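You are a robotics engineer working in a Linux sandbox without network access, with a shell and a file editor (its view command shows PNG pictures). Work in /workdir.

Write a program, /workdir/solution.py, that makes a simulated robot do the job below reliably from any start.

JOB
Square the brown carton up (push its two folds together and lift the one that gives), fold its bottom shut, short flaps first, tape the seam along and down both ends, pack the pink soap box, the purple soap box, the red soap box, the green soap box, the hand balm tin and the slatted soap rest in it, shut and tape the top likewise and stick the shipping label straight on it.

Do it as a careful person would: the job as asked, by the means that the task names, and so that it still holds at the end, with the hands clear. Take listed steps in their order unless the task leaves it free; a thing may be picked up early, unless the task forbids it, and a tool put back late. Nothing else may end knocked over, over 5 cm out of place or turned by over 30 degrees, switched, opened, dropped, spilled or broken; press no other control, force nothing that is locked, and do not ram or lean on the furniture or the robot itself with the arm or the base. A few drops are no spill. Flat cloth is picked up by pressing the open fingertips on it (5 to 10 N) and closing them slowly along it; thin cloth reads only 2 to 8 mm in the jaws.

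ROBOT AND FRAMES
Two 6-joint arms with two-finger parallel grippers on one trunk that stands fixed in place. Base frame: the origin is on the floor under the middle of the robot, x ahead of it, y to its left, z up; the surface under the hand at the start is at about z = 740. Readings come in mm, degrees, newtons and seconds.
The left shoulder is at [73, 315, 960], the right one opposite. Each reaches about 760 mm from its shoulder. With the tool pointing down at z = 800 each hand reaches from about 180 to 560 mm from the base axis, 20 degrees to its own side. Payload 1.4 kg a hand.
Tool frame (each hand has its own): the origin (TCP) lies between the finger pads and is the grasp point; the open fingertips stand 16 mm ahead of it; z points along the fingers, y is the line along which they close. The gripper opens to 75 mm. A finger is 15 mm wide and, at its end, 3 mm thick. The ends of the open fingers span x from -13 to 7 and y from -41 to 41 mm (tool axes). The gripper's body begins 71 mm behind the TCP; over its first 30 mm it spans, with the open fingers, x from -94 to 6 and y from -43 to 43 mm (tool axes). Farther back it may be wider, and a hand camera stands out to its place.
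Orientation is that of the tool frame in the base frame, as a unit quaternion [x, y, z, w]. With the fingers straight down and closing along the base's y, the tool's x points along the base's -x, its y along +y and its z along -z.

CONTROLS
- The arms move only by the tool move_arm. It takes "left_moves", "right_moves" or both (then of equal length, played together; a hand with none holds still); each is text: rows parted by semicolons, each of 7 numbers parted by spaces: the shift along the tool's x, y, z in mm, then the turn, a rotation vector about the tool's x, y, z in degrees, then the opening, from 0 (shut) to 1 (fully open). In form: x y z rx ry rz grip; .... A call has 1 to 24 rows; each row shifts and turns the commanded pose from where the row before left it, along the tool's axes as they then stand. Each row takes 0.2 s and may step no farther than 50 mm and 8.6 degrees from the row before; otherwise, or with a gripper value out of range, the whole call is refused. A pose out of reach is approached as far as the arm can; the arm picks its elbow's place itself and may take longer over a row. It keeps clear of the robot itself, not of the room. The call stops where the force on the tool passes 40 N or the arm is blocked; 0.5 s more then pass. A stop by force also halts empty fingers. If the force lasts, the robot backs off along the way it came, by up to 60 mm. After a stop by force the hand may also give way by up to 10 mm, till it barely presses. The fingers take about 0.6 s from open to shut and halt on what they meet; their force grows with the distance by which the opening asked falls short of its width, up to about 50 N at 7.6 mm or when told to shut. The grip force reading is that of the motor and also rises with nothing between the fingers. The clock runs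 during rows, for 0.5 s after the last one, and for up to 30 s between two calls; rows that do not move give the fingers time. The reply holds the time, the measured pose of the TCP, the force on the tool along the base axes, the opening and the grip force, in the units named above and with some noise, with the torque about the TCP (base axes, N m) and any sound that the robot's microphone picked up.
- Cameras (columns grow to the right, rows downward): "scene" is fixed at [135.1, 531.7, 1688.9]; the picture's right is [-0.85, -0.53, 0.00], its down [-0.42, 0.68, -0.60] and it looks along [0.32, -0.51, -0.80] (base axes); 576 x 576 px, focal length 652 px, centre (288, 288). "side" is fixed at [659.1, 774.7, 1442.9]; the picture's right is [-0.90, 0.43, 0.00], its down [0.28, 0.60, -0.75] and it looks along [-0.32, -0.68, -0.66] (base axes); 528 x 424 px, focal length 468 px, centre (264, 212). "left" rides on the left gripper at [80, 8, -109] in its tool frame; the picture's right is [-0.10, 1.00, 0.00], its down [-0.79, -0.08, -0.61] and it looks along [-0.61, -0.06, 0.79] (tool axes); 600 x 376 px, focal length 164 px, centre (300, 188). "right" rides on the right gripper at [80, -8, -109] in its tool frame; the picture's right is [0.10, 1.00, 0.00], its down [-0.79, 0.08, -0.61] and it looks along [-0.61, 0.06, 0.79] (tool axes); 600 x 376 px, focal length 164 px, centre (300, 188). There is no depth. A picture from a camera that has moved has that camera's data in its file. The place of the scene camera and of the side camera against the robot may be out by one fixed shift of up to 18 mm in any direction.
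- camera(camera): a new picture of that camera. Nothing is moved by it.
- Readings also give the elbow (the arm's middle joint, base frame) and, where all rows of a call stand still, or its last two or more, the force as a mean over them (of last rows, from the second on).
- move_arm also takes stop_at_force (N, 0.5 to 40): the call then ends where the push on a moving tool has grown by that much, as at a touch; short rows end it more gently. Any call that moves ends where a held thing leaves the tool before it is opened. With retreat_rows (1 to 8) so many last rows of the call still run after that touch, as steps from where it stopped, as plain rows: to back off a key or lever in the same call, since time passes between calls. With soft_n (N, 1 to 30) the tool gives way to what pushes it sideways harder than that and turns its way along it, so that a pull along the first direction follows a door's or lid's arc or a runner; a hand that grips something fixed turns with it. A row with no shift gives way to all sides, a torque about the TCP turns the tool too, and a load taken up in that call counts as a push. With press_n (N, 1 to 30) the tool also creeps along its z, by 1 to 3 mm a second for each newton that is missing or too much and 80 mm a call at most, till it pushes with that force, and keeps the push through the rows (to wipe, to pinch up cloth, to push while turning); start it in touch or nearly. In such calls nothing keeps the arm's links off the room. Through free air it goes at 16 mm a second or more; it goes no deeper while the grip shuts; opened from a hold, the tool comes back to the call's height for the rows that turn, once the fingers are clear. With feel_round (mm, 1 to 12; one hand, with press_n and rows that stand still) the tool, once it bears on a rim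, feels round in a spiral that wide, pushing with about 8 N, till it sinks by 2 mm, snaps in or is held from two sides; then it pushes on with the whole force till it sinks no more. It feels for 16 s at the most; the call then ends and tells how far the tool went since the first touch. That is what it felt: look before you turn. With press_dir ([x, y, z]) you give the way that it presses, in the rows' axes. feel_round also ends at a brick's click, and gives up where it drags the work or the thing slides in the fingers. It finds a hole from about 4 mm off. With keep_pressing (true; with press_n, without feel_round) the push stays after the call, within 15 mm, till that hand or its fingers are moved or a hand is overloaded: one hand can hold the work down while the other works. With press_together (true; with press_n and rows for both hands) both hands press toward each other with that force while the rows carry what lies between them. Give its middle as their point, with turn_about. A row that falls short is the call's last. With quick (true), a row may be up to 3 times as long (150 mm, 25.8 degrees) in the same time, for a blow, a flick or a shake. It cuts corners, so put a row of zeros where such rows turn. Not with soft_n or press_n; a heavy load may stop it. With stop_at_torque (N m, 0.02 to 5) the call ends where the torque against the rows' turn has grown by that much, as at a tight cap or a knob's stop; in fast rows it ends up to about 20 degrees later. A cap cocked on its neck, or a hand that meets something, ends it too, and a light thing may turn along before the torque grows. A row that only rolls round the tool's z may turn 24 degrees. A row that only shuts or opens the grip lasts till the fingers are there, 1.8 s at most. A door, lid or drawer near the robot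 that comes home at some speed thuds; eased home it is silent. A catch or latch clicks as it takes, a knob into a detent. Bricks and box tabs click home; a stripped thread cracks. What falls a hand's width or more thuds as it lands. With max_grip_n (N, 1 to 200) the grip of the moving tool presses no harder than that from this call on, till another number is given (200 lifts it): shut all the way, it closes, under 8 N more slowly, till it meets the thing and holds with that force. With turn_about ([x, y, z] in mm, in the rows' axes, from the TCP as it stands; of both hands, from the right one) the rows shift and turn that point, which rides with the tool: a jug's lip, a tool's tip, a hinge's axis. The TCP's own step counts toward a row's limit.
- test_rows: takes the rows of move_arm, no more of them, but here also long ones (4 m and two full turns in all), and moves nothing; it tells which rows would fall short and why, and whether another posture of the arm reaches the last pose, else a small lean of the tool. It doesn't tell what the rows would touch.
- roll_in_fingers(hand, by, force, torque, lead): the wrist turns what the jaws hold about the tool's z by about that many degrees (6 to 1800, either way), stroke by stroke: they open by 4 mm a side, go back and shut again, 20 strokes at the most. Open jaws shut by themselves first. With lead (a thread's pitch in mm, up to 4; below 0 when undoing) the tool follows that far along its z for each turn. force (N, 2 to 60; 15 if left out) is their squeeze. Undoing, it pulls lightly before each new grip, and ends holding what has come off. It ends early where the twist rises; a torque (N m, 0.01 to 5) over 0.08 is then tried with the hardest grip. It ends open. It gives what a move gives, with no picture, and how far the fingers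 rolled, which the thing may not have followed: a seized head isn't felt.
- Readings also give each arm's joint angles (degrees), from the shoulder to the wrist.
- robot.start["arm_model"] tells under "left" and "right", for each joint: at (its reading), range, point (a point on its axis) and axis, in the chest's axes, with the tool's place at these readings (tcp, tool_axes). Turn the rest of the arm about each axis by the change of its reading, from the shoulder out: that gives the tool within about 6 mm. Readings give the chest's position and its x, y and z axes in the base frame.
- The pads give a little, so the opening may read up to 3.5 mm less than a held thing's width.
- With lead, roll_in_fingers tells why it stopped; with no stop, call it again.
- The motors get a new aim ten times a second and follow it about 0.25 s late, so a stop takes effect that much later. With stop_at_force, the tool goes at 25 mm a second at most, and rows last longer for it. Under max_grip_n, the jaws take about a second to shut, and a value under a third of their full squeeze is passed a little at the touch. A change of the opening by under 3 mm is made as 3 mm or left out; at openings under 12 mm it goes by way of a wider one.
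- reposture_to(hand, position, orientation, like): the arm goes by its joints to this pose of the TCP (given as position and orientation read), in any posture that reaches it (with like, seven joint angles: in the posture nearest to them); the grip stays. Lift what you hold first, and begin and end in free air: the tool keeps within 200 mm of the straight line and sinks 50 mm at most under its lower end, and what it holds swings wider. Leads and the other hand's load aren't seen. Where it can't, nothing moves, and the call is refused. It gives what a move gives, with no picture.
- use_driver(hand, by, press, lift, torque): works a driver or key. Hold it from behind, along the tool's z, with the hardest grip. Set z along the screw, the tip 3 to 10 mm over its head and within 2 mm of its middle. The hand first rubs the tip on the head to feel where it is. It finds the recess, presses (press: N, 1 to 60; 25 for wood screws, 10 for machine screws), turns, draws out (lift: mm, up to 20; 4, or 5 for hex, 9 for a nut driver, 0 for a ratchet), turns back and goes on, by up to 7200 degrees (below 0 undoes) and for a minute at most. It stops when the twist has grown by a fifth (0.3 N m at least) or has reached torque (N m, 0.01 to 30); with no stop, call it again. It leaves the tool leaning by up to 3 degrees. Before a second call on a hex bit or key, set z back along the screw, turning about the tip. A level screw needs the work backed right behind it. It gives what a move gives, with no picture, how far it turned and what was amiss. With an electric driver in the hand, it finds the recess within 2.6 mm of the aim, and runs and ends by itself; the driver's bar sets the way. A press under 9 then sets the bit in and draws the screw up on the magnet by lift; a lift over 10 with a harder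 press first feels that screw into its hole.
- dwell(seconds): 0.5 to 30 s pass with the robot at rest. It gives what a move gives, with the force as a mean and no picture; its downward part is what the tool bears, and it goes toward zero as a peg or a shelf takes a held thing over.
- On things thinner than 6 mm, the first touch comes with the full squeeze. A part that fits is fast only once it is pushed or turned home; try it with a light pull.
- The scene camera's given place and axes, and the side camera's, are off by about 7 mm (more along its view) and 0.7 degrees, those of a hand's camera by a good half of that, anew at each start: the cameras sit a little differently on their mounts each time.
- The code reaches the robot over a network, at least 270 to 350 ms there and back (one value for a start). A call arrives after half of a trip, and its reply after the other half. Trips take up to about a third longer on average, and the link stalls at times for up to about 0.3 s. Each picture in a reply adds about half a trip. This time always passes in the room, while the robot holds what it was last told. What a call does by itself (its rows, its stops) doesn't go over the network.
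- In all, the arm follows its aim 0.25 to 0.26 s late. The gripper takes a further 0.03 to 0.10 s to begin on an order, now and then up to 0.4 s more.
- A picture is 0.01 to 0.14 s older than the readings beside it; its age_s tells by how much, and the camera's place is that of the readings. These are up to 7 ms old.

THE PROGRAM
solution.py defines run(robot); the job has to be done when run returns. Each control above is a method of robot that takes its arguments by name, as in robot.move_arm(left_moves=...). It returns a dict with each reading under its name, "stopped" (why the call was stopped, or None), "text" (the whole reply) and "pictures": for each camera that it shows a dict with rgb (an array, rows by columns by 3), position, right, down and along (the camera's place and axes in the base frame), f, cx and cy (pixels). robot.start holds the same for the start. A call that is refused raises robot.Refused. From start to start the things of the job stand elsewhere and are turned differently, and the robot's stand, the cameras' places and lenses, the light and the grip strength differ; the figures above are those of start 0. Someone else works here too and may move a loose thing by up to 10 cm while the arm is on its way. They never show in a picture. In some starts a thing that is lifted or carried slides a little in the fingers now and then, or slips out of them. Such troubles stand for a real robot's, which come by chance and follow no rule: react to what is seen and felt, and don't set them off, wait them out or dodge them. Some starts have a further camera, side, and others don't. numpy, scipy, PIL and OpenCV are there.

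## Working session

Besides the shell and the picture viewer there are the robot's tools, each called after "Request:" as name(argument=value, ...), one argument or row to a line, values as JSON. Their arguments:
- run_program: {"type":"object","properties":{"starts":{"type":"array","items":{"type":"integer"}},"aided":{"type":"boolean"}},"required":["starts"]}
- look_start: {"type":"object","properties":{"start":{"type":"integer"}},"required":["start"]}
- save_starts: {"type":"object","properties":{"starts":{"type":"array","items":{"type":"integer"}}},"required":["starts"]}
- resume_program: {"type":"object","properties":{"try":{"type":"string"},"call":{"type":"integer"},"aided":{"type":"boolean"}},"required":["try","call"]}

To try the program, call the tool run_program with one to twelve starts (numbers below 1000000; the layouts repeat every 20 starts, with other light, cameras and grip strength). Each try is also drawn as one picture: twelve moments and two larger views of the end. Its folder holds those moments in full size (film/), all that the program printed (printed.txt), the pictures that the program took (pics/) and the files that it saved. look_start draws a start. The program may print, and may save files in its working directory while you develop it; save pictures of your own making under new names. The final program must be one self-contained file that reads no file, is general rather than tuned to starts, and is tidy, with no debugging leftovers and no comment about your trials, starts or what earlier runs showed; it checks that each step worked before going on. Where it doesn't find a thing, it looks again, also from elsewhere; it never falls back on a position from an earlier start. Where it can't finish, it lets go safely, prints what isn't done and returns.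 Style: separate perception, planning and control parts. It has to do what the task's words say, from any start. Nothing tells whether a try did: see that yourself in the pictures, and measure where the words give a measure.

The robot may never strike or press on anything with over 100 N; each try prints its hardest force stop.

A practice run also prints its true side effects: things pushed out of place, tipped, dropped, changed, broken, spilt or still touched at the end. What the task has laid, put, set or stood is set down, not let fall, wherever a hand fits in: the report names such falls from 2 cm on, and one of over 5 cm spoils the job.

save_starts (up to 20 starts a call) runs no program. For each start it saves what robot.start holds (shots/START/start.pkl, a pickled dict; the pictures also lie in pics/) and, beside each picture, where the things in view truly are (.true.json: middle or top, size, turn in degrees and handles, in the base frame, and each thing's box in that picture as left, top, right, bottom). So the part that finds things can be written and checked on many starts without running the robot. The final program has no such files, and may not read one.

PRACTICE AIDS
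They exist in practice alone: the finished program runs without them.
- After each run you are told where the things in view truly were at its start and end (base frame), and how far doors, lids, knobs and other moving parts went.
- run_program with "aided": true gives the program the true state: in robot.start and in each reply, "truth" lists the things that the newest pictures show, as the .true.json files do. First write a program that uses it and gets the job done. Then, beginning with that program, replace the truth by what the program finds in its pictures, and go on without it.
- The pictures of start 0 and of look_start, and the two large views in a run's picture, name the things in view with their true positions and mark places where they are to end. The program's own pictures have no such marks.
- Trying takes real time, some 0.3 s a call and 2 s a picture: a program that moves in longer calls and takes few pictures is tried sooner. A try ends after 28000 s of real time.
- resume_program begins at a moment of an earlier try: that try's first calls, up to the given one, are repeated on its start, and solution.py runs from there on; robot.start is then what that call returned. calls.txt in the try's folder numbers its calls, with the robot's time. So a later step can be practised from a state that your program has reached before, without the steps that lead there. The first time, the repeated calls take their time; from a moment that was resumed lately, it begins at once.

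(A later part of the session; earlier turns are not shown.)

```bash
cd /workdir && cat src/d_vision.py src/e_find.py src/f_plan.py
```

```text
# --------------------------------------------------------------------------------------
# Perception: pictures
# --------------------------------------------------------------------------------------
# How stuff looks once the table is made grey: hue and its range, then the limits of saturation and of brightness
LOOKS = {"card": (35, 16, 0.2, 0.72, 0.25, 9), "wood": (32, 16, 0.38, 1.1, 0.1, 0.95),
         "slats": (32, 14, 0.4, 0.9, 0.62, 9), "tape": (34, 12, 0.66, 1.1, 0.3, 9),
         "pink": (345, 22, 0.14, 0.58, 0.5, 9), "red": (0, 18, 0.55, 1.1, 0.25, 9),
         "purple": (268, 30, 0.17, 1.1, 0.2, 9), "green": (130, 40, 0.16, 1.1, 0.2, 9),
         "white": (0, 360, -1, 0.2, 0.95, 9), "dark": (0, 360, -1, 1.1, -1, 0.36),
         "table": (0, 360, -1, 0.12, 0.45, 1.35)}


def likeness(hsv, stuff):
    """From 0 to 1: how much these colours look like the stuff."""
    hue, hue_range, least_sat, most_sat, least_value, most_value = LOOKS[stuff]
    h, s, v = np.moveaxis(hsv, -1, 0)
    room = ((hue_range - np.abs(wrap(h - hue))) / 8, (s - least_sat) / 0.1, (most_sat - s) / 0.1,
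            (v - least_value) / 0.15, (most_value - v) / 0.15)
    return np.clip(functools.reduce(np.minimum, room) + 0.5, 0, 1)


def sample(image, pixels, outside=None):
    grid = pixels.astype(np.float32).reshape(len(pixels), -1, 2)
    border = cv2.BORDER_REPLICATE if outside is None else cv2.BORDER_CONSTANT
    values = cv2.remap(image, grid, None, cv2.INTER_LINEAR, borderMode=border, borderValue=outside or 0)
    return values.reshape(*pixels.shape[:-1], *image.shape[2:])


def camera_pose(picture):
    axes = np.c_[picture["right"], picture["down"], picture["along"]]
    return Pose(picture["position"], Rotation.from_matrix(axes).as_matrix())


class View:
    """A hand camera's picture, with the posture it was taken in and the parts that the robot hides."""

    def __init__(self, picture, arm, opening, other_arm, grey=None):
        self.hand, self.opening, self.other_arm = arm.hand, opening, other_arm
        self.rgb = cv2.GaussianBlur(picture["rgb"], (0, 0), 0.6)
        self.focal, self.centre = picture["f"], vec(picture["cx"], picture["cy"]) - 0.5
        self.joints = joints_for(arm.hand, camera_pose(picture) @ arm.given_mount.inv())
        self.set_arm(arm)
        self.grey = self._table_colour() if grey is None else grey

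    def set_arm(self, arm):
        self.tool = arm.at(self.joints)
        self.camera = self.tool @ arm.mount
        self.hidden = np.zeros(self.rgb.shape[:2], np.uint8)
        parts = [list(itertools.product((-94, 8), (-48, 48), (-62, -125)))]
        for side in (1, -1):
            inner = side * self.opening / 2
            finger = ((7, 4, 17), (-13, 4, 17), (8, 12, -20), (8, 29, -50), (8, 29, -65), (-94, 29, -55))
            parts.append([(x, inner + side * y, z) for x, out, z in finger for y in (0, out)])
        for corners in parts:
            cv2.fillConvexPoly(self.hidden, cv2.convexHull(np.int32(self.project(self.tool.apply(corners)))), 1)
        for *centre, radius in self.other_arm:
            depth = self.depth(vec(*centre))
            if depth > 30:
                size = 1.2 * radius * self.focal * np.linalg.norm(centre - self.camera.p) / depth ** 2
                cv2.circle(self.hidden, tuple(np.int32(self.project(vec(*centre)))), int(min(size, 200)), 1, -1)
        self.hidden = cv2.dilate(self.hidden, np.ones((9, 9), np.uint8))

    def depth(self, points):
        return (points - self.camera.p) @ self.camera.R[:, 2]

    def project(self, points):
        local = (points - self.camera.p) @ self.camera.R
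        return local[..., :2] / np.maximum(local[..., 2:], 1) * self.focal + self.centre

    def rays(self, pixels):
        return np.c_[(pixels - self.centre) / self.focal, np.ones(len(pixels))] @ self.camera.R.T

    def shows(self, pixels):
        return sample(self.hidden, pixels, outside=1) == 0

    def colours(self, pixels=None):
        """Hue, saturation and brightness against the table's, at these pixels or all over."""
        rgb = self.rgb if pixels is None else sample(self.rgb, pixels)
        return cv2.cvtColor((rgb / self.grey).astype(np.float32), cv2.COLOR_RGB2HSV)

    def _table_colour(self):
        """The table is the bluest of what fills much of the view down."""
        spots = np.stack(np.meshgrid(np.arange(300, 560, 4.0), np.arange(-450, 450, 4.0), [TABLE]), -1)[:, :, 0]
        pixels = self.project(spots)
        rgb = sample(self.rgb, pixels)[self.shows(pixels)].astype(float) + 1
        rgb = rgb[rgb.min(axis=1) > 50]
        warmth = rgb[:, :2].sum(axis=1) / rgb[:, 2]
        low, high = np.percentile(warmth, (8, 35))
        return np.median(rgb[(warmth >= low) & (warmth <= high)], axis=0)


# --------------------------------------------------------------------------------------
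# Perception: fitting solids to pictures
# --------------------------------------------------------------------------------------
def rim_points(solid, eye, spacing):
    """Points on a solid's outline as seen from eye, the edges' directions, and ways out of the solid (all local)."""
    half = solid.size / 2
    if solid.drum:
        angles = np.linspace(0, 2 * np.pi, max(8, int(2 * np.pi * half[0] / spacing)), endpoint=False)
        out = np.c_[np.cos(angles), np.sin(angles), 0 * angles]
        near_side = out @ eye > half[0]
        height = np.where(near_side, -1, 1) * np.sign(eye[2]) * half[2]
        return out * half[0] + np.outer(height, Z), np.cross(Z, out), out + np.outer(np.sign(height), Z)
    points, ways, outs = [], [], []
    for a, (j, k) in enumerate(((1, 2), (2, 0), (0, 1))):
        for sj, sk in itertools.product((1, -1), repeat=2):
            if solid.size[a] > 12 and (eye[j] * sj > half[j]) != (eye[k] * sk > half[k]):
                count = max(2, int(solid.size[a] / spacing))
                out = np.zeros((count, 3))
                out[:, j], out[:, k] = sj, sk
                edge = out * half
                edge[:, a] = ((np.arange(count) + 0.5) / count - 0.5) * (solid.size[a] - 4)
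                points.append(edge)
                ways.append(np.tile(np.eye(3)[a], (count, 1)))
                outs.append(out)
    return [np.vstack(part) if part else np.zeros((0, 3)) for part in (points, ways, outs)]


def outline(view, solids, others, spacing=4.0):
    """Where the view should show the solids' borders against other stuff:
    the points, the outward normals in the picture, and the numbers of their solids."""
    parts = []
    for i, solid in enumerate(solids):
        if solid.stuff:
            eye = solid.pose.inv().apply(view.camera.p)
            points, ways, outs = rim_points(solid, eye, spacing * max(100, np.linalg.norm(eye)) / view.focal)
            R = solid.pose.R.T
            parts.append(np.c_[solid.pose.apply(points), ways @ R, outs @ R, np.full(len(points), i)])
    rows = np.vstack(parts)
    if len(rows):
        rows = rows[(view.depth(rows[:, :3]) > 25) & view.shows(view.project(rows[:, :3]))]
    if not len(rows):
        return np.zeros((0, 3)), np.zeros((0, 2)), np.zeros(0, int)
    points, pixels = rows[:, :3], view.project(rows[:, :3])
    normals = (view.project(points + rows[:, 3:6]) - pixels)[:, ::-1] * (1, -1)
    normals *= np.sign(((view.project(points + rows[:, 6:9]) - pixels) * normals).sum(axis=1))[:, None]
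    normals /= np.linalg.norm(normals, axis=1)[:, None] + 1e-9
    everything, owners = Solids(solids + others), rows[:, 9].astype(int)
    stuffs = np.array([solid.stuff or "" for solid in solids + others] + [""])
    beyond = everything.hits(view.camera.p, view.rays(pixels + 1.5 * normals))
    behind = stuffs[np.where(np.isfinite(beyond.min(axis=0)), beyond.argmin(axis=0), -1)]
    before = everything.hits(view.camera.p, points - view.camera.p)
    before[owners, np.arange(len(owners))] = np.inf
    keep = (before.min(axis=0) > 0.985) & (behind != stuffs[owners])
    return points[keep], normals[keep], owners[keep]


def match_edges(view, pixels, normals, stuffs, reach):
    """How far along each normal the stuff truly ends, and how plainly (0 to 1)."""
    steps = np.arange(-reach - 2, reach + 2.01, 0.5)
    line = pixels[:, None] + steps[None, :, None] * normals[:, None]
    lab = cv2.cvtColor(sample(view.rgb, line).astype(np.float32) / 255, cv2.COLOR_RGB2Lab) * (0.6, 1, 1)
    change = np.linalg.norm(lab[:, 5:-3] - lab[:, 3:-5], axis=2) * view.shows(line[:, 4:-4])
    hsv, like = view.colours(line), np.zeros(line.shape[:2])
    for stuff in set(stuffs):
        like[stuffs == stuff] = likeness(hsv[stuffs == stuff], stuff)
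    inside, outside = np.maximum(like[:, :-8], like[:, 2:-6]), like[:, 8:]
    steps, rows = steps[4:-4], np.arange(len(pixels))
    merit = change * (0.1 + inside) * (1.3 - outside) * np.exp(-0.5 * (steps / reach) ** 2)
    best = np.clip(merit.argmax(axis=1), 1, len(steps) - 2)
    for _ in range(2):
        rise = np.sign(change[rows, best + 1] - change[rows, best - 1]).astype(int)
        best = np.clip(best + rise * (change[rows, best + rise] > change[rows, best]), 1, len(steps) - 2)
    a, b, c = (change[rows, best + i] for i in (-1, 0, 1))
    between = np.clip(0.5 * (a - c) / np.minimum(a - 2 * b + c, -1e-6), -1, 1)
    return steps[best] + 0.5 * between, np.clip(b / 4, 0, 1) * np.clip(0.2 + inside[rows, best], 0, 1)


def twists(poses, moved):
    """The small motions (turn in radians, shift at the origin) that take poses to moved."""
    turn = Rotation.from_matrix([b.R @ a.R.T for a, b in zip(poses, moved)]).as_rotvec()
    shift = np.array([b.p - a.p for a, b in zip(poses, moved)])
    return np.c_[turn, shift - np.cross(turn, [a.p for a in poses])]


class Fit:
    """Adjusts a model's numbers till its outline lies on the views' edges.
    model(numbers) gives the views' camera poses and the solids; spread says how far each number may be off."""

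    EDGE_NOISE = 2.0  # pixels, as neighbouring points err alike
    CAMERA_PLAY = vec(0.002, 0.002, 0.002, 0.6, 0.6, 0.6)  # radians and mm

    def __init__(self, views, model, usual, spread, others, reaches, start=None, play=1.0):
        self.views, self.model, self.others = views, model, others
        usual, spread = np.array(usual, float), np.array(spread, float)
        count = len(usual)
        scale = np.r_[spread, np.tile(self.CAMERA_PLAY * play, len(views))]
        off = np.zeros(len(scale))
        off[:count] = 0 if start is None else (start - usual) / spread
        cameras, solids = model(usual + spread * off[:count])
        poses = cameras + [solid.pose for solid in solids]
        motions = []
        for change in np.diag(spread) * 0.01:
            cameras, solids = model(usual + spread * off[:count] + change)
            motions.append(twists(poses, cameras + [solid.pose for solid in solids]) * 100)
        self.motions = np.stack(motions, axis=2)
        for reach in reaches:
            slopes, misses, plain = self._measure(usual + spread * off[:count], off * scale, reach, scale)
            step = np.zeros(len(off))
            for softness in (reach / 2, reach / 3, reach / 4, reach / 5):
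                weights = plain / (1 + ((misses - slopes @ step) / max(softness, 0.6)) ** 2) / self.EDGE_NOISE ** 2
                normal = slopes.T @ (slopes * weights[:, None]) + np.eye(len(off))
                step = np.linalg.solve(normal, slopes.T @ (weights * misses) - off)
            off += step
        self.numbers = usual + spread * off[:count]
        self.doubt = spread * np.sqrt(np.diag(np.linalg.inv(normal))[:count])
        self.agrees = (np.abs(misses - slopes @ step) < 1.2) & (plain > 0.5)
        self.share = self.agrees.sum() / max(len(self.agrees), 15)

    def _measure(self, numbers, values, reach, scale):
        (cameras, solids), count = self.model(numbers), len(numbers)
        stuffs = np.array([solid.stuff or "" for solid in solids])
        slopes, misses, plain, self.marks = [np.zeros((0, len(values)))], [[]], [[]], []
        for i, (view, camera) in enumerate(zip(self.views, cameras)):
            own = slice(count + 6 * i, count + 6 * i + 6)
            kept, view.camera = view.camera, Pose(camera.p + values[own][3:],
                                                  from_rotvec(np.degrees(values[own][:3])) @ camera.R)
            points, normals, owners = outline(view, solids, self.others)
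            if len(points):
                pixels = view.project(points)
                miss, how = match_edges(view, pixels, normals, stuffs[owners], reach)
                across = np.c_[normals * view.focal, -((pixels - view.centre) * normals).sum(axis=1)]
                pull = across @ view.camera.R.T / view.depth(points)[:, None]
                slope = np.zeros((len(points), len(values)))
                motion = self.motions[len(cameras) + owners] - self.motions[i]
                slope[:, :count] = np.einsum("ni,nik->nk", np.c_[np.cross(points, pull), pull], motion)
                slope[:, own] = -np.c_[np.cross(points - view.camera.p, pull), pull] * scale[own]
                slopes.append(slope)
                misses.append(miss)
                plain.append(how)
                self.marks.append((i, pixels, owners))
            view.camera = kept
        return np.vstack(slopes), np.concatenate(misses), np.concatenate(plain)


def nudged(pose, numbers):
    """The pose shifted by (x, y) and turned about the upright by the third number."""
    return Pose(pose.p + (*numbers[:2], 0), rot(Z, numbers[2]) @ pose.R)


def search(views, shape, guess, span, turns, step, others=()):
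    """Tries a shape at places round the guess. Gives the best pose, and by how much its stuff lies
    more inside its outline than outside (0 to 1)."""
    line = np.arange(-span, span + 0.1, step)
    shifts = np.stack(np.meshgrid(line, line, [0.0]), axis=-1).reshape(-1, 3)
    scores, counts = np.zeros((2, len(turns), len(shifts)))
    stuffs = np.array([solid.stuff or "" for solid in shape(guess)])
    for view in views:
        hsv = view.colours()
        maps = {stuff: np.where(view.hidden, np.nan, cv2.GaussianBlur(likeness(hsv, stuff), (0, 0), 1)).astype(np.float32)
                for stuff in set(stuffs) - {""}}
        mask, view.hidden = view.hidden, np.zeros_like(view.hidden)
        for i, turn in enumerate(turns):
            points, normals, owners = outline(view, shape(nudged(guess, (0, 0, turn))), list(others), 2.5 * step)
            for stuff, like in maps.items():
                own = stuffs[owners] == stuff
                if own.any():
                    pixels = view.project(points[own] + shifts[:, None])
                    aside = normals[own] * np.maximum(0.8 * step * view.focal / view.depth(points[own]), 1.5)[:, None]
                    contrast = sample(like, pixels - aside, np.nan) - sample(like, pixels + aside, np.nan)
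                    scores[i] += np.nansum(contrast, axis=1)
                    counts[i] += 0.35 * own.sum() + 0.65 * np.isfinite(contrast).sum(axis=1)
        view.hidden = mask
    scores /= np.maximum(counts, 6)
    i, j = np.unravel_index(scores.argmax(), scores.shape)
    return nudged(guess, (*shifts[j, :2], turns[i])), scores[i, j]


# --------------------------------------------------------------------------------------
# Perception: finding the things and the arms' errors
# --------------------------------------------------------------------------------------
FINE = (5, 3, 2, 2)


def calibrate(arms, views, poses, others, reaches):
    """Fits the arms' errors and the things' places to all views at once, and sets the views right."""
    count = len(Arm.SPREAD)

    def unpack(numbers):
        fitted = {hand: Arm(hand, arms[hand].given_mount, numbers[i * count:(i + 1) * count])
                  for i, hand in enumerate(HANDS)}
        return fitted, dict(zip(poses, map(nudged, poses.values(), numbers[2 * count:].reshape(-1, 3))))

    def model(numbers):
        fitted, places = unpack(numbers)
        return ([fitted[view.hand].at(view.joints) @ fitted[view.hand].mount for view in views],
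                [solid for name, place in places.items() for solid in SHAPES[name](place)])

    spread = np.r_[Arm.SPREAD, Arm.SPREAD, np.tile((40, 40, 8), len(poses))]
    start = np.r_[arms["left"].errors, arms["right"].errors, np.zeros(3 * len(poses))]
    fit = Fit(views, model, 0 * spread, spread, others, reaches, start)
    arms, poses = unpack(fit.numbers)
    for view in views:
        view.set_arm(arms[view.hand])
    return arms, poses, fit


def settle(views, shape, guess, others, reaches=FINE, more=(), more_spread=()):
    """Fits shape(pose, *more numbers) to the views from a near guess. Gives the pose and the fit."""
    cameras = [view.camera for view in views]
    fit = Fit(views, lambda numbers: (cameras, shape(nudged(guess, numbers), *numbers[3:])),
              (0, 0, 0, *more), (25, 25, 12, *more_spread), others, reaches)
    return nudged(guess, fit.numbers), fit


def nearest_views(views, point, count):
    def cost(view):
        seen = view.depth(point) > 50 and view.shows(view.project(point)[None])[0]
        ray = point - view.camera.p
        return np.linalg.norm(ray) ** 2 / max(-ray[2], 1) + (0 if seen else 1e4)

    return sorted(views, key=cost)[:count]


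def find(views, shape, guess, span, turns, others, step=4.0):
    """Searches for a shape and fits it. Gives the pose and how well it agrees (0 to 1)."""
    pose, contrast = search(views, shape, guess, span, list(turns), step)
    pose, fit = settle(views, shape, pose, others)
    return pose, min(fit.share, 2 * contrast)


def find_sheets(views, others):
    """The sheets of paper that lean at the back of the bench, as one slab for each strip of the table."""
    xs, slabs = np.arange(480, 800, 4.0), []
    for middle in range(-420, 421, 70):
        spots = np.array([(x, middle + y, TABLE) for x in xs for y in (-24, -8, 8, 24)])
        shades = []
        for view in views:
            pixels = view.project(spots)
            seen = view.shows(pixels) & (view.depth(spots) > 50)
            for near in (0 * X, -25 * X, 25 * Y, -25 * Y):
                seen &= Solids(others).hits(view.camera.p, spots + near - view.camera.p).min(axis=0) > 1
            shades.append(np.ma.array(view.colours(pixels[:, None])[:, 0, 2], mask=~seen).reshape(len(xs), -1))
        shades = np.ma.hstack(shades)
        rises = shades[4:] - shades[:-4]
        rise = np.ma.median(rises, axis=1).filled(0) * (rises.count(axis=1) >= 10)
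        if rise.max() > 0.12:
            foot = xs[np.argmax(rise > max(0.12, 0.5 * rise.max())) + 2]
            slabs.append(Solid(Pose((foot, middle, TABLE), rot(Y, SHEET_LEAN)) @ Pose((50, 0, 160)), (100, 180, 320)))
    return slabs


def find_thing(views, room, name, guess, span, turns, step=4.0):
    """Finds a thing of known shape, puts it into the room, and tells how sure that is (0 to 1)."""
    pose, sure = find(nearest_views(views, guess.p, 4), SHAPES[name], guess, span, turns,
                      room.without("table", name), step)
    room.put(name, pose)
    return sure


def map_bench(views, arms, room):
    """Finds the arms' errors and the things on the bench. Tells how sure the least sure finding is."""
    others = room.without("table")
    guess = search(views[:1], lying_carton, upright((370, 50, TABLE), 0), 160, range(-20, 21, 4), 8)[0]
    fitted, poses, _ = calibrate(arms, views[:1], {"carton": guess}, others, (24, 16, 10, 6))
    fitted, poses, fit = calibrate(fitted, views, poses, others, (24, 16, 10, 6, 4, 3, 2))
    arms.update(fitted)
    room.put("carton", poses["carton"])
    sure = [fit.share,
            find_thing(views, room, "feeder", upright((470, -440, TABLE + BOARD + FEEDER_HEIGHT), 0), 200, range(-24, 25, 6), 6)]
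    beside = upright((*room.poses["feeder"].p[:2], TABLE), room.poses["feeder"].yaw)
    sure += [find_thing(views, room, "gun", beside @ Pose((-120, 130, BOARD + GUN_HALF)), 130, range(-18, 19, 3)),
             find_thing(views, room, "tool board", beside @ Pose((-35, 62, 0)), 60, range(-6, 7, 3)),
             find_thing(views, room, "goods board", upright((420, 350, TABLE), 0), 190, range(-90, 90, 3), 6)]
    room.solids["goods"] = resting((315, 155, SOAP[2]), None)(room.poses["goods board"].shifted(Z * BOARD))
    room.solids["sheets"] = find_sheets(views, room.without("table"))
    return sure


PULL_IN = (10, 6, 4, 3, 2, 2)


def find_lying(views, guess, shears, span, others):
    """The carton on a long wall, opened to about one of these angles: its place, its angle, and how sure that is."""
    turns = range(-span // 5, span // 5 + 1, 4)
    tried = [(*search(views, lambda place: lying_carton(place, shear), guess, span, turns, 5), shear) for shear in shears]
    place, _, shear = max(tried, key=lambda found: found[1])
    place, fit = settle(views, lying_carton, place, others, PULL_IN, (shear,), (8,))
    return place, fit.numbers[3], fit.share


def find_standing(views, expected, span, others):
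    """The standing carton with its upper flaps as they are, and how sure that is."""
    def shape(place, *flaps):
        return expected.at(place, flaps or None).solids()

    guess = search(views, shape, expected.place, span, range(-span // 3, span // 3 + 1, 5), 5)[0] if span else expected.place
    place, fit = settle(views, shape, guess, others, PULL_IN, expected.flaps, (10,) * 4)
    return expected.at(place, fit.numbers[3:]), fit.share


# --------------------------------------------------------------------------------------
# Planning: ways through the room
# --------------------------------------------------------------------------------------
def route(arm, start, goal, opening, obstacles, other_arm, held=(), room_wanted=22.0):
    """Poses from start to goal that keep the arm and what it holds (balls in the tool frame) clear,
    and by how many mm the best way found falls short of that."""

    def gap(q):
        pose = arm.at(q)
        if arm.margin(pose) < -1:
            return -99.0
        balls = np.vstack([arm_balls(arm.hand, pose, opening), placed(pose, held)])
        return min(obstacles.gap(balls), ball_gap(balls, other_arm) - 15)

    q0, q1 = arm.joints(start), arm.joints(goal)
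    if q0 is None or q1 is None:
        return [goal], 0.0
    gap0, gap1 = gap(q0), gap(q1)
    chance = np.random.default_rng(0)
    best, least = None, np.inf
    for trial in range(400):
        spread = vec(12, 14, 14, 14, 8, 8) * min(1.8, 0.4 + trial / 40)
        parts = np.sort(chance.uniform(0, 1, 0 if trial == 0 else 1 if trial < 80 else 2))
        vias = [np.clip(q0 + (q1 - q0) * t + chance.normal(size=6) * spread, JOINT_LOW + 5, JOINT_HIGH - 5)
                for t in parts]
        knots = [q0, *vias, q1]
        way = np.vstack([np.linspace(a, b, int(np.abs((b - a) * (1.5, 1.5, 1, 1, 1, 0.7)).max() / 6) + 2)[1:]
                         for a, b in zip(knots, knots[1:])])
        short = 0.0
        for i in chance.permutation(len(way)):
            wanted = min(room_wanted, gap0 - 1 + 4 * (i + 1), gap1 - 1 + 4 * (len(way) - 1 - i))
            short = max(short, wanted - gap(way[i]))
            if short >= least:
                break
        if short < least:
            best, least = way, short
        if least == 0:
            break
    return [arm.at(q) for q in best[:-1]] + [goal], least


def parked(hand):
    return tip_pose(vec(290, 350 * SIDE[hand], 1010), rot(Y, -12) @ DOWN)


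def survey_poses(hand):
    """Views of the table from postures unlike enough to show all of an arm's errors."""
    postures = ((-24, -8, 100, 68, 0, -24), (-9, -9, 133, 22, 21, 42), (-3, 42, 75, 75, -43, 2),
                (-1, 7, 123, 79, -39, -81), (-57, -27, 160, -10, 6, -64), (-53, 22, 97, 68, 40, -37),
                (-61, 14, 110, 65, 25, 105))
    mirror = vec(SIDE[hand], 1, 1, 1, SIDE[hand], SIDE[hand])
    return [arm_chain(hand, mirror * posture)[0] for posture in postures]
```

```bash
cd /workdir && cat src/g_poses.py
```

```text
# --------------------------------------------------------------------------------------
# Planning: how the hands take and push things
# --------------------------------------------------------------------------------------
FINGER_GIVE = 0.25  # mm for each newton by which a fingertip bends away unread
SQUEEZE = 28.0
PUSH_TIP = vec(-3, 0, FINGERTIP)


class FoldPush:
    """A fingertip at each fold of the lying carton: the shut left fingers, and the open right hand's outer finger."""

    OPENING = {"left": 0.0, "right": 50.0}
    TIP = {"left": vec(0, 0, FINGERTIP), "right": vec(7, -25, FINGERTIP)}

    def __init__(self, flat, along, tilt):
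        self.place, self.tilt = flat @ Pose(along * X), tilt

    def left(self, y, z, force=0.0, lean=None):
        return self._pose("left", y - FINGER_GIVE * force, z, rot(X, -(lean or 20 + force / 3)), (0, -force, 0))

    def right(self, y, z, force=0.0, down=0.0):
        R = rot(X, 18) @ rot(Y, -np.interp(z, (60, 140), (self.tilt, 10)))
        return self._pose("right", y + FINGER_GIVE * force, z, R, (0, force, -down))

    def tip(self, hand, pose):
        return self.place.inv().apply(pose.apply(self.TIP[hand]))

    def shear(self, left, right):
        """How far the carton is open between the hands in these poses."""
        span = self.tip("left", left)[1] - self.tip("right", right)[1]
        return math.degrees(math.acos(np.clip((span - 2 * FOLD_LEFT) / 160, -1, 1)))

    def _pose(self, hand, y, z, R, push):
        point = self.place(0, y, z)
        return under_load(hand, tip_pose(point, self.place.R @ R @ DOWN, self.TIP[hand]), (self.place.R @ push, point))


def right_fold(shear, below):
    """(y, z) of a point just below the fold that swings up as the carton opens."""
    return -2 - FOLD_LEFT - 160 * cos(shear), 160 * sin(shear) - below


def on_flat(flat, hand, z, push=(0, 0, 0)):
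    """The shut fingers standing on the flat carton, toward this hand's fold."""
    point = flat(0, -80 + 125 * SIDE[hand], z)
    return under_load(hand, tip_pose(point, flat.R @ rot(Z, -20 * SIDE[hand]) @ DOWN, PUSH_TIP), (vec(*push), point))


def behind_flap(tube, gap, above=0.0):
    """The shut left fingers hanging behind the edge of the lying tube's upper flap."""
    return tip_pose(tube(-ON_FLAPS - 5 - gap, 0, 2 * HALF_WIDTH - 10 + above), tube.R @ rot(X, -12) @ rot(Z, -90) @ DOWN)


def tumble_poses(hand, tube, goal, pitch, skew, along):
    """A pinch on the lying tube's upper near flap that stands it up at goal: the tool's poses, step by step."""
    lying = Pose(Z * (HALF_WIDTH + CARD / 2))
    R = rot(Z, -SIDE[hand] * skew) @ rot(X, 90 * SIDE[hand]) @ TOOL_AT_ZERO
    hold = tip_pose(vec(-LONG_HINGE - 40, along, HALF_WIDTH), R)
    poses = [(tube @ lying @ hold).turned(tube.R @ rot(Y, pitch) @ tube.R.T, (tube @ lying)(-LONG_HINGE - 50, 0, HALF_WIDTH))]
    for tilt, lift in ((pitch + 4, 4), (30, 12), (45, 15), (60, 15), (75, 15), (92, 18), (92, 0)):
        height = ON_FLAPS * sin(tilt) + (HALF_WIDTH + CARD / 2) * abs(cos(min(tilt, 90))) + lift
        poses.append(tube.toward(goal, min(1, (tilt - pitch) / (90 - pitch))) @ Pose(height * Z, rot(Y, tilt)) @ hold)
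    return poses


def pinching(carton, which, angle, along, tilt, depth=35.0):
    """A pinch on a flap from its edge, this far along it, with the hand leaning toward that end."""
    flap = carton.flap(which, angle)
    return flap @ tip_pose(vec(0, along, FLAP - depth), rot(Z, -math.copysign(90, tilt)) @ rot(Y, -abs(tilt)) @ DOWN)


# The edge of a finger that can bear on a flap: the tip's two corners, then the hollow back up to the hand.
FINGER_EDGE = np.array([(7, 0, 16)] + [(np.interp(z, (-55, -52, -46, -36, -25, -12, 2, 16),
                                                  (-94, -76, -58, -41, -29, -21, -16, -13)), 0, z)
                                       for z in np.linspace(16, -55, 40)])
SHORT_OF, LONG_OF = {"left": LEFT, "right": RIGHT}, {"left": FAR, "right": NEAR}


def against(flap, R, radius, gap):
    """The tool pose, turned as R, whose fingers bear on the flap's outer face with their tips this far from the crease."""
    edge = (FINGER_EDGE - PUSH_TIP) @ R.T @ flap.R
    nearest = edge[edge[:, 2] + radius <= FLAP + 1, 0].min()
    return tip_pose(flap(gap - nearest, 0, radius), R, PUSH_TIP)


def on_short_flap(carton, hand, angle, gap=0.0):
    """The left hand comes with the back of its fingers down, so that it can go on to hold both flaps."""
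    if hand == "left":
        R = rot(Y, -np.interp(angle, (30, 90), (25, 15))) @ rot(Z, 90) @ rot(Y, np.interp(angle, (20, 70), (30, 41)))
    else:
        R = rot(Z, 90) @ rot(Y, -np.interp(angle, (25, 90), (20, 50)))
    return against(carton.flap(SHORT_OF[hand], angle), carton.place.R @ R @ DOWN, 66, gap)


def on_long_flap(carton, hand, angle, gap=0.0):
    ahead = np.interp(angle, (20, 80), (20, 10)) if hand == "left" else 0
    lean = np.interp(angle, (30, 65), (29, 45))
    R = rot(Z, -90) @ rot(Y, -ahead) @ rot(X, -SIDE[hand] * lean) @ rot(Z, -SIDE[hand] * 90)
    return against(carton.flap(LONG_OF[hand], angle), carton.place.R @ R @ DOWN, 64, gap)


def across_short_flaps(carton, y, height, lean, pushes=(0, 0), x=-17.0):
    """The left fingers' backs as a bar: the tips at y on one short flap, the roots on the other."""
    R = carton.place.R @ rot(Y, -12) @ rot(Z, 90) @ rot(Y, lean) @ DOWN
    tip, root = (carton.place(x, y + back, carton.short_hinge + height) for back in (0, 106))
    return under_load("left", tip_pose(tip, R, (-13, 0, FINGERTIP)), (-pushes[0] * Z, tip), (-pushes[1] * Z, root))


def far_flap_pinch(carton, angle):
    return pinching(carton, FAR, angle, -70, -40, 38)


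def near_flap_pinch(carton, angle):
    return pinching(carton, NEAR, angle, -35, -30, 38)


def astride_seam(carton, height, push=0.0):
    """The left fingertips on both long flaps, toward the end where the tape arrives last."""
    point = carton.place(0, 55, carton.top + height)
    R = carton.place.R @ rot(X, -30) @ rot(Z, -90) @ DOWN
    return under_load("left", tip_pose(point, R, (7, 0, FINGERTIP)), (-push * Z, point))


def beside_seam(carton, height, push=0.0):
    """The left fingertips on one long flap, out of the gun's way."""
    point = carton.place(60, 30, carton.top + height)
    R = carton.place.R @ rot(Y, 35) @ rot(X, -10) @ rot(Z, -90) @ DOWN
    return under_load("left", tip_pose(point, R, (7, 0, FINGERTIP)), (-push * Z, point))


# The right hand's two holds on the gun's handle: the one that reaches it where it is kept, and the one for taping.
CARRY_HOLD = Pose((20, 0, -4), DOWN)
TAPING_HOLD = Pose((45, 0, -4), rot(Y, -15) @ np.diag([1.0, -1, -1]))
GUN_BALLS = np.array([(-45, 0, 0, 18), (-15, 0, 0, 18), (232, -31, 0, 30), (205, -15, 0, 34), (130, 25, 0, 36)]
                     + [(*(ROLL[:2] + 34 * vec(cos(a), sin(a))), z, 20) for a in range(0, 360, 45) for z in (-9, 9)], float)


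def with_gun(gun, hold, push=(0, 0, 0)):
    """What the right hand aims at to hold the gun in this pose, with the roller pushing."""
    return under_load("right", gun @ hold, (GUN_WEIGHT * Z, gun.apply(GUN_MASS_CENTRE)), (vec(*push), gun.apply(ROLLER)))


def gun_on(carton, y, height, tilt, x=0.0):
    """The gun head down, its roller across the seam at y and this high over the top, its handle tilted forward."""
    R = carton.place.R @ rot(X, -tilt) @ np.c_[-Z, -Y, -X]
    return Pose(carton.place(x, y, carton.top + height) - R @ ROLLER, R)


def clamping(hand, place, height, turn, gap=0.0, force=0.0):
    """A hand on its long wall of the carton, this high over place. The open right fingers turn the carton
    by turn about the shut left ones."""
    if hand == "right":
        R, tip = rot(X, turn - 50) @ rot(Y, 38) @ TOOL_AT_ZERO, (7, 0, FINGERTIP)
    else:
        R, tip = rot(Z, 180) @ rot(X, 35) @ rot(Y, 45) @ TOOL_AT_ZERO @ rot(Z, -70), (7, 3, FINGERTIP)
    point = place(SIDE[hand] * (HALF_WIDTH + CARD / 2 + gap), 0, height)
    return under_load(hand, tip_pose(point, place.R @ R, tip), (-SIDE[hand] * force * place.R[:, 0], point))


def quarter_turn(hand, start, goal, heights, force):
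    """A hand's poses as the clamped carton is lifted, rolled a quarter turn and set down at goal."""
    poses = [clamping(hand, start, heights[0] + lift, 0, force=force) for lift in (0, 25)]
    for part in np.linspace(0, 1, 9)[1:]:
        height = heights[0] * cos(90 * part) + heights[1] * sin(90 * part) + np.interp(part, (0, 0.2, 0.8, 1), (25, 38, 38, 22))
        poses.append(clamping(hand, start.toward(goal, part), height, 90 * part, force=force))
    return poses + [clamping(hand, goal, heights[1] + 1, 90, force=force)]


def beside_wall(carton, hand, gap, height):
    """The shut fingers near an end of this hand's long wall, where a push turns the carton to the left."""
    point = carton.place(SIDE[hand] * (HALF_WIDTH + 8 + gap), 75 * SIDE[hand], height)
    return tip_pose(point, carton.place.R @ rot(Y, 22 * SIDE[hand]) @ rot(Z, -90) @ DOWN, PUSH_TIP)


PACKING_LEAN, STACK_AT, STACK_GRIP = 29.0, 47.0, 8.0


def holding(name, turn):
    """The left hand's hold on one of the goods, in that thing's frame."""
    tips = vec(STACK_GRIP * ("tin" not in name), 0, 3.5 + GOODS[name][2] / 5)
    return upright((0, 0, 0), turn) @ tip_pose(tips, rot(Y, -PACKING_LEAN) @ DOWN)


def in_carton(carton, name, end, floor, above=0.0):
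    """The left hand bringing a thing down onto the stack at this end, leaning away from the robot as it rises."""
    hold = upright((-3, end * (STACK_AT + STACK_GRIP * ("tin" in name)), floor + above), 90 * end) @ holding(name, 0)
    lean = np.interp(floor + above, (0, 40, 70, 195), (7, 3, 3, 20))
    return carton.place @ hold.turned(rot(Y, -lean), hold(0, 0, FINGERTIP))


def goods_balls(name):
    length, width, height = GOODS[name]
    return np.array([(x * (length - height) / 2, y * (width - height) / 2, height / 2, 0.6 * height)
                     for x in (-1, 0, 1) for y in (-1, 1)])


def label_pinch(label, tilt, skew, depth=11.0):
    """The right fingers over and under the label's free end."""
    R = rot(Y, tilt) @ rot(Z, skew) @ rot(X, 90) @ TOOL_AT_ZERO
    return label @ tip_pose(vec(depth - LABEL_SIZE[0] / 2, 0, 0), R, PUSH_TIP)


def label_spot(carton, side):
    """The label's place on top of the carton: along the seam, its free end toward the right hand."""
    return carton.place @ upright((30 * side, 0, carton.top), -90)


def on_label(spot, x, y, height, push=0.0):
    point = spot(x, y, height)
    R = rot(Z, -60) @ rot(Y, -25) @ DOWN
    return under_load("left", tip_pose(point, R, (7, 0, FINGERTIP)), (-push * Z, point))


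# --------------------------------------------------------------------------------------
# Planning: where on the bench to do each step
# --------------------------------------------------------------------------------------
class Planner:
    """Picks places and holds that leave the joints and the other things the most room.
    A move is (hand, pose, opening) and maybe the balls of what the hand holds."""

    def __init__(self, arms, room):
        self.arms, self.room = arms, room

    def ease(self, moves, obstacles, floor=-np.inf, sweep=()):
        """1 where there is ample room for all moves and for the balls of sweep, below 0 where there is none."""
        worst = min(1.0, obstacles.gap(sweep) / 15) if len(sweep) else 1.0
        for hand, pose, opening, *held in moves:
            if worst <= floor:
                break
            worst = min(worst, self.arms[hand].margin(pose) / 12)
            if worst > floor:
                worst = min(worst, obstacles.gap(np.vstack([arm_balls(hand, pose, opening), placed(pose, held)])) / 20)
        return worst

    def best(self, options, moves, but=("carton",), cost=lambda option: 0.0, sweep=lambda option: ()):
        """The option whose ease is greatest once its cost is taken off, and that ease."""
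        obstacles = self.room.obstacles("table", *but)
        chosen, merit = None, -np.inf
        for option in sorted(options, key=cost):
            if 1 - cost(option) <= merit:
                break
            rating = self.ease(moves(option), obstacles, merit + cost(option), sweep(option)) - cost(option)
            if rating > merit:
                chosen, merit = option, rating
        return chosen, merit + cost(chosen)

    def place(self, usual, span, turns, moves, sweep, step=15.0):
        """The easiest place near the usual one."""
        line = np.arange(-span, span + 0.1, step)
        options = [upright(usual.p + (x, y, 0), usual.yaw + turn) for x in line for y in line for turn in turns]
        return self.best(options, moves, sweep=sweep, cost=lambda place: apart(place, usual) / 400)[0]

    def look_pose(self, hand, target, distance, elevation, other_arm):
        """A pose from which the hand's camera sees the target past the fingers, from its own side if it can."""
        def pose(option):
            bearing, rise, roll, farther = option
            facing = rot(Z, -SIDE[hand] * bearing) @ rot(Y, min(elevation + rise, 90) - 90)
            R = facing @ rot(Z, roll) @ rot(Y, 10) @ DOWN
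            return Pose(target + facing @ Z * (distance + farther) - R @ self.arms[hand].mount.p, R)

        options = [option for option in itertools.product(range(-30, 121, 15), (-20, -10, 0, 10), (-30, 0, 30), (-40, 0, 60))
                   if ball_gap(placed(pose(option), (0, 0, -70, 110)), other_arm) > 20]
        option, _ = self.best(options, lambda o: [(hand, pose(o), 0)], but=(),
                              cost=lambda o: abs(o[0] - 45) / 200 + abs(o[1]) / 80 + abs(o[2]) / 300 + abs(o[3]) / 400)
        return pose(option)

    def fold_push(self, flat):
        option, ease = self.best(itertools.product(range(-36, 37, 12), (0, 10, 20, 28)),
                                 lambda o: fold_moves(FoldPush(flat, *o)),
                                 cost=lambda o: abs(o[0]) / 200 + abs(o[1] - 15) / 150)
        return FoldPush(flat, *option), ease

    def opening_place(self, flat):
        """Where the flat carton is best opened: where it lies, if there is room at its folds and toward the robot."""
        def sweep(place):
            return placed(place, [(x, y, 5, 0) for x in (-ON_FLAPS, 0, ON_FLAPS) for y in (FOLD_LEFT, -80, FOLD_RIGHT)])

        if flat.p[0] > 352 and abs(flat.yaw) < 20 and self.fold_push(flat)[1] > 0.1:
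            return flat
        options = [upright((x, y, TABLE), yaw) for x in (368, 385, 400) for y in range(-60, 181, 10) for yaw in range(-9, 7, 3)]
        return self.best(options, lambda place: fold_moves(FoldPush(place, 0, 10)), sweep=sweep,
                         cost=lambda place: apart(place, flat) / 500)[0]

    def tumble(self, tube, goal):
        """The hand and its poses for standing the tube up, and their ease."""
        def poses(option):
            way = tumble_poses(option[0], tube, goal, *option[1:])
            return [way[0] @ Pose(-55 * Z), *way, way[-1] @ Pose(-55 * Z)]

        options = itertools.product(HANDS, (6, 12, 18, 24), (20, 30, 40), (-20, 0, 20))
        option, ease = self.best(options, lambda o: ((o[0], pose, 40) for pose in poses(o)),
                                 cost=lambda o: o[1] / 60 + abs(o[3]) / 200)
        return option[0], poses(option), ease

    def taping_place(self, carton):
        return self.place(upright((415, -25, TABLE), 65), 75, range(-15, 16, 5),
                          lambda place: taping_moves(carton.at(place)), footprint)

    def folding_place(self, carton):
        def moves(place):
            yield from folding_moves(carton.at(place))
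            for end, floor, above in itertools.product((1, -1), () if carton.on_flaps else (7,), (0, 70, 205)):
                yield "left", in_carton(carton.at(place), "pink soap box", end, floor, above), 66

        return self.place(upright((375, 0, TABLE), -24), 75, range(-18, 25, 6), moves, footprint)

    def regrasp_place(self):
        """Where on its board the gun can be laid for the hand to change its hold, out of the carton's way."""
        board = self.room.poses["tool board"]
        options = [upright(board(x, y, BOARD + GUN_HALF), yaw) @ Pose(-ROLL)
                   for x in range(-120, 121, 15) for y in range(-84, 85, 14) for yaw in range(-125, -54, 10)]

        def moves(gun):
            return (("right", (gun @ hold).shifted(up * Z), 65) for up in (0, 110) for hold in (TAPING_HOLD, CARRY_HOLD))

        return self.best(options, moves, but=("gun", "tool board"), sweep=lambda gun: placed(gun, GUN_BALLS),
                         cost=lambda gun: max(0, gun(-57, 0, 0)[1] + 260) / 200 + abs(gun.yaw + 90) / 200)

    def turning_place(self, start, heights):
        """Where the clamped carton is set down after a quarter turn."""
        def moves(place):
            for turn, height in ((0, heights[0]), (45, 200), (90, heights[1])):
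                for hand in HANDS:
                    yield hand, clamping(hand, place, height, turn), 65 * (hand == "right")
                    yield hand, clamping(hand, place, height + 60, turn, 50), 65 * (hand == "right")

        return self.place(upright((400, 0, TABLE), 75), 75, range(-15, 16, 5), moves, footprint)

    def pick(self, name):
        """The left hand's hold on one of the goods where it lies."""
        place = self.room.poses[name]
        turns = range(0, 360, 15) if "tin" in name else (0, 180)
        return self.best([holding(name, turn) for turn in turns],
                         lambda hold: (("left", (place @ hold).shifted(up * Z), 72) for up in (0, 60)),
                         but=(name, "goods board"), cost=lambda hold: abs(wrap((place @ hold).yaw - 170)) / 1000)

    def labelling(self, carton):
        """How the carton is to be turned, on which side of the seam the label goes, and the pinch's tilt and skew."""
        def moves(option):
            yaw, side, tilt, skew = option
            turned = carton.at(upright(carton.place.p, yaw))
            spot = label_spot(turned, side)
            for label, depth in ((self.room.poses["feeder"], 11), (self.room.poses["feeder"], -25), (spot, 11),
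                                 (spot.shifted(50 * Z), -70)):
                yield "right", label_pinch(label, tilt, skew, depth), 20
            yield "left", on_label(spot, 35, 0, 0), 0
            for hand in HANDS:
                yield hand, beside_wall(turned, hand, 10, turned.top - 25), 0

        options = itertools.product(range(95, 151, 5), (-1, 1), (25, 30, 35), (0, 8, 16))
        return self.best(options, moves, but=("carton", "feeder"),
                         cost=lambda o: abs(o[0] - carton.place.yaw) / 300 + (o[2] - 25) / 100 + o[3] / 100)


def sidestep(flat):
    """How far the carton is pushed to the right as it opens, to bring it to the middle of the bench."""
    return float(np.clip(flat.p[1], 50, 130))


def footprint(place, radius=143.0):
    """Balls round all that the standing carton may sweep as it turns."""
    return np.array([(*(place.p + (radius * cos(a), radius * sin(a), 3)), 0) for a in range(0, 360, 20)])


def fold_moves(push):
    yield "right", push.right(FOLD_RIGHT - 9, 0), 50
    yield "right", push.right(FOLD_RIGHT, 5, SQUEEZE), 50
    yield "left", push.left(FOLD_LEFT + 9, 0, lean=8), 0
    yield "left", push.left(FOLD_LEFT - 12, 0), 0
    yield "right", push.right(*right_fold(92, 10)).shifted(-sidestep(push.place) * Y), 50


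def folding_moves(carton):
    yield "right", far_flap_pinch(carton, 60), 0
    yield "left", across_short_flaps(carton, -50, 0, 38, (4, 4)), 0
    for hand in HANDS:
        for angle, gap in ((0, 40), (45, -10), (92, -5)):
            yield hand, on_short_flap(carton, hand, angle, gap), 20
    yield "right", far_flap_pinch(carton, 0) @ Pose(-50 * Z), 45
    yield "right", far_flap_pinch(carton, 0), 45
    yield "left", near_flap_pinch(carton, 0) @ Pose(-50 * Z), 45
    yield "left", near_flap_pinch(carton, 0), 45


def taping_moves(carton):
    held = placed(TAPING_HOLD.inv(), GUN_BALLS)
    for y, height, tilt in ((-145, -42, 0), (-122, 18, 0), (115, -46, 46), (78, 14, 42), (150, -45, 25)):
        yield "right", with_gun(gun_on(carton, y, height, tilt), TAPING_HOLD), HANDLE_WIDTH, *held
    for angle in (0, 35):
        yield "left", near_flap_pinch(carton, angle), 0
    for hand in HANDS:
        for angle, gap in ((15, 40), (55, -10), (94, -5)):
            yield hand, on_long_flap(carton, hand, angle, gap), 50
    yield "left", astride_seam(carton, 60), 68
    yield "left", astride_seam(carton, 0, 24), 35
    yield "left", beside_seam(carton, 0, 22), 0
```

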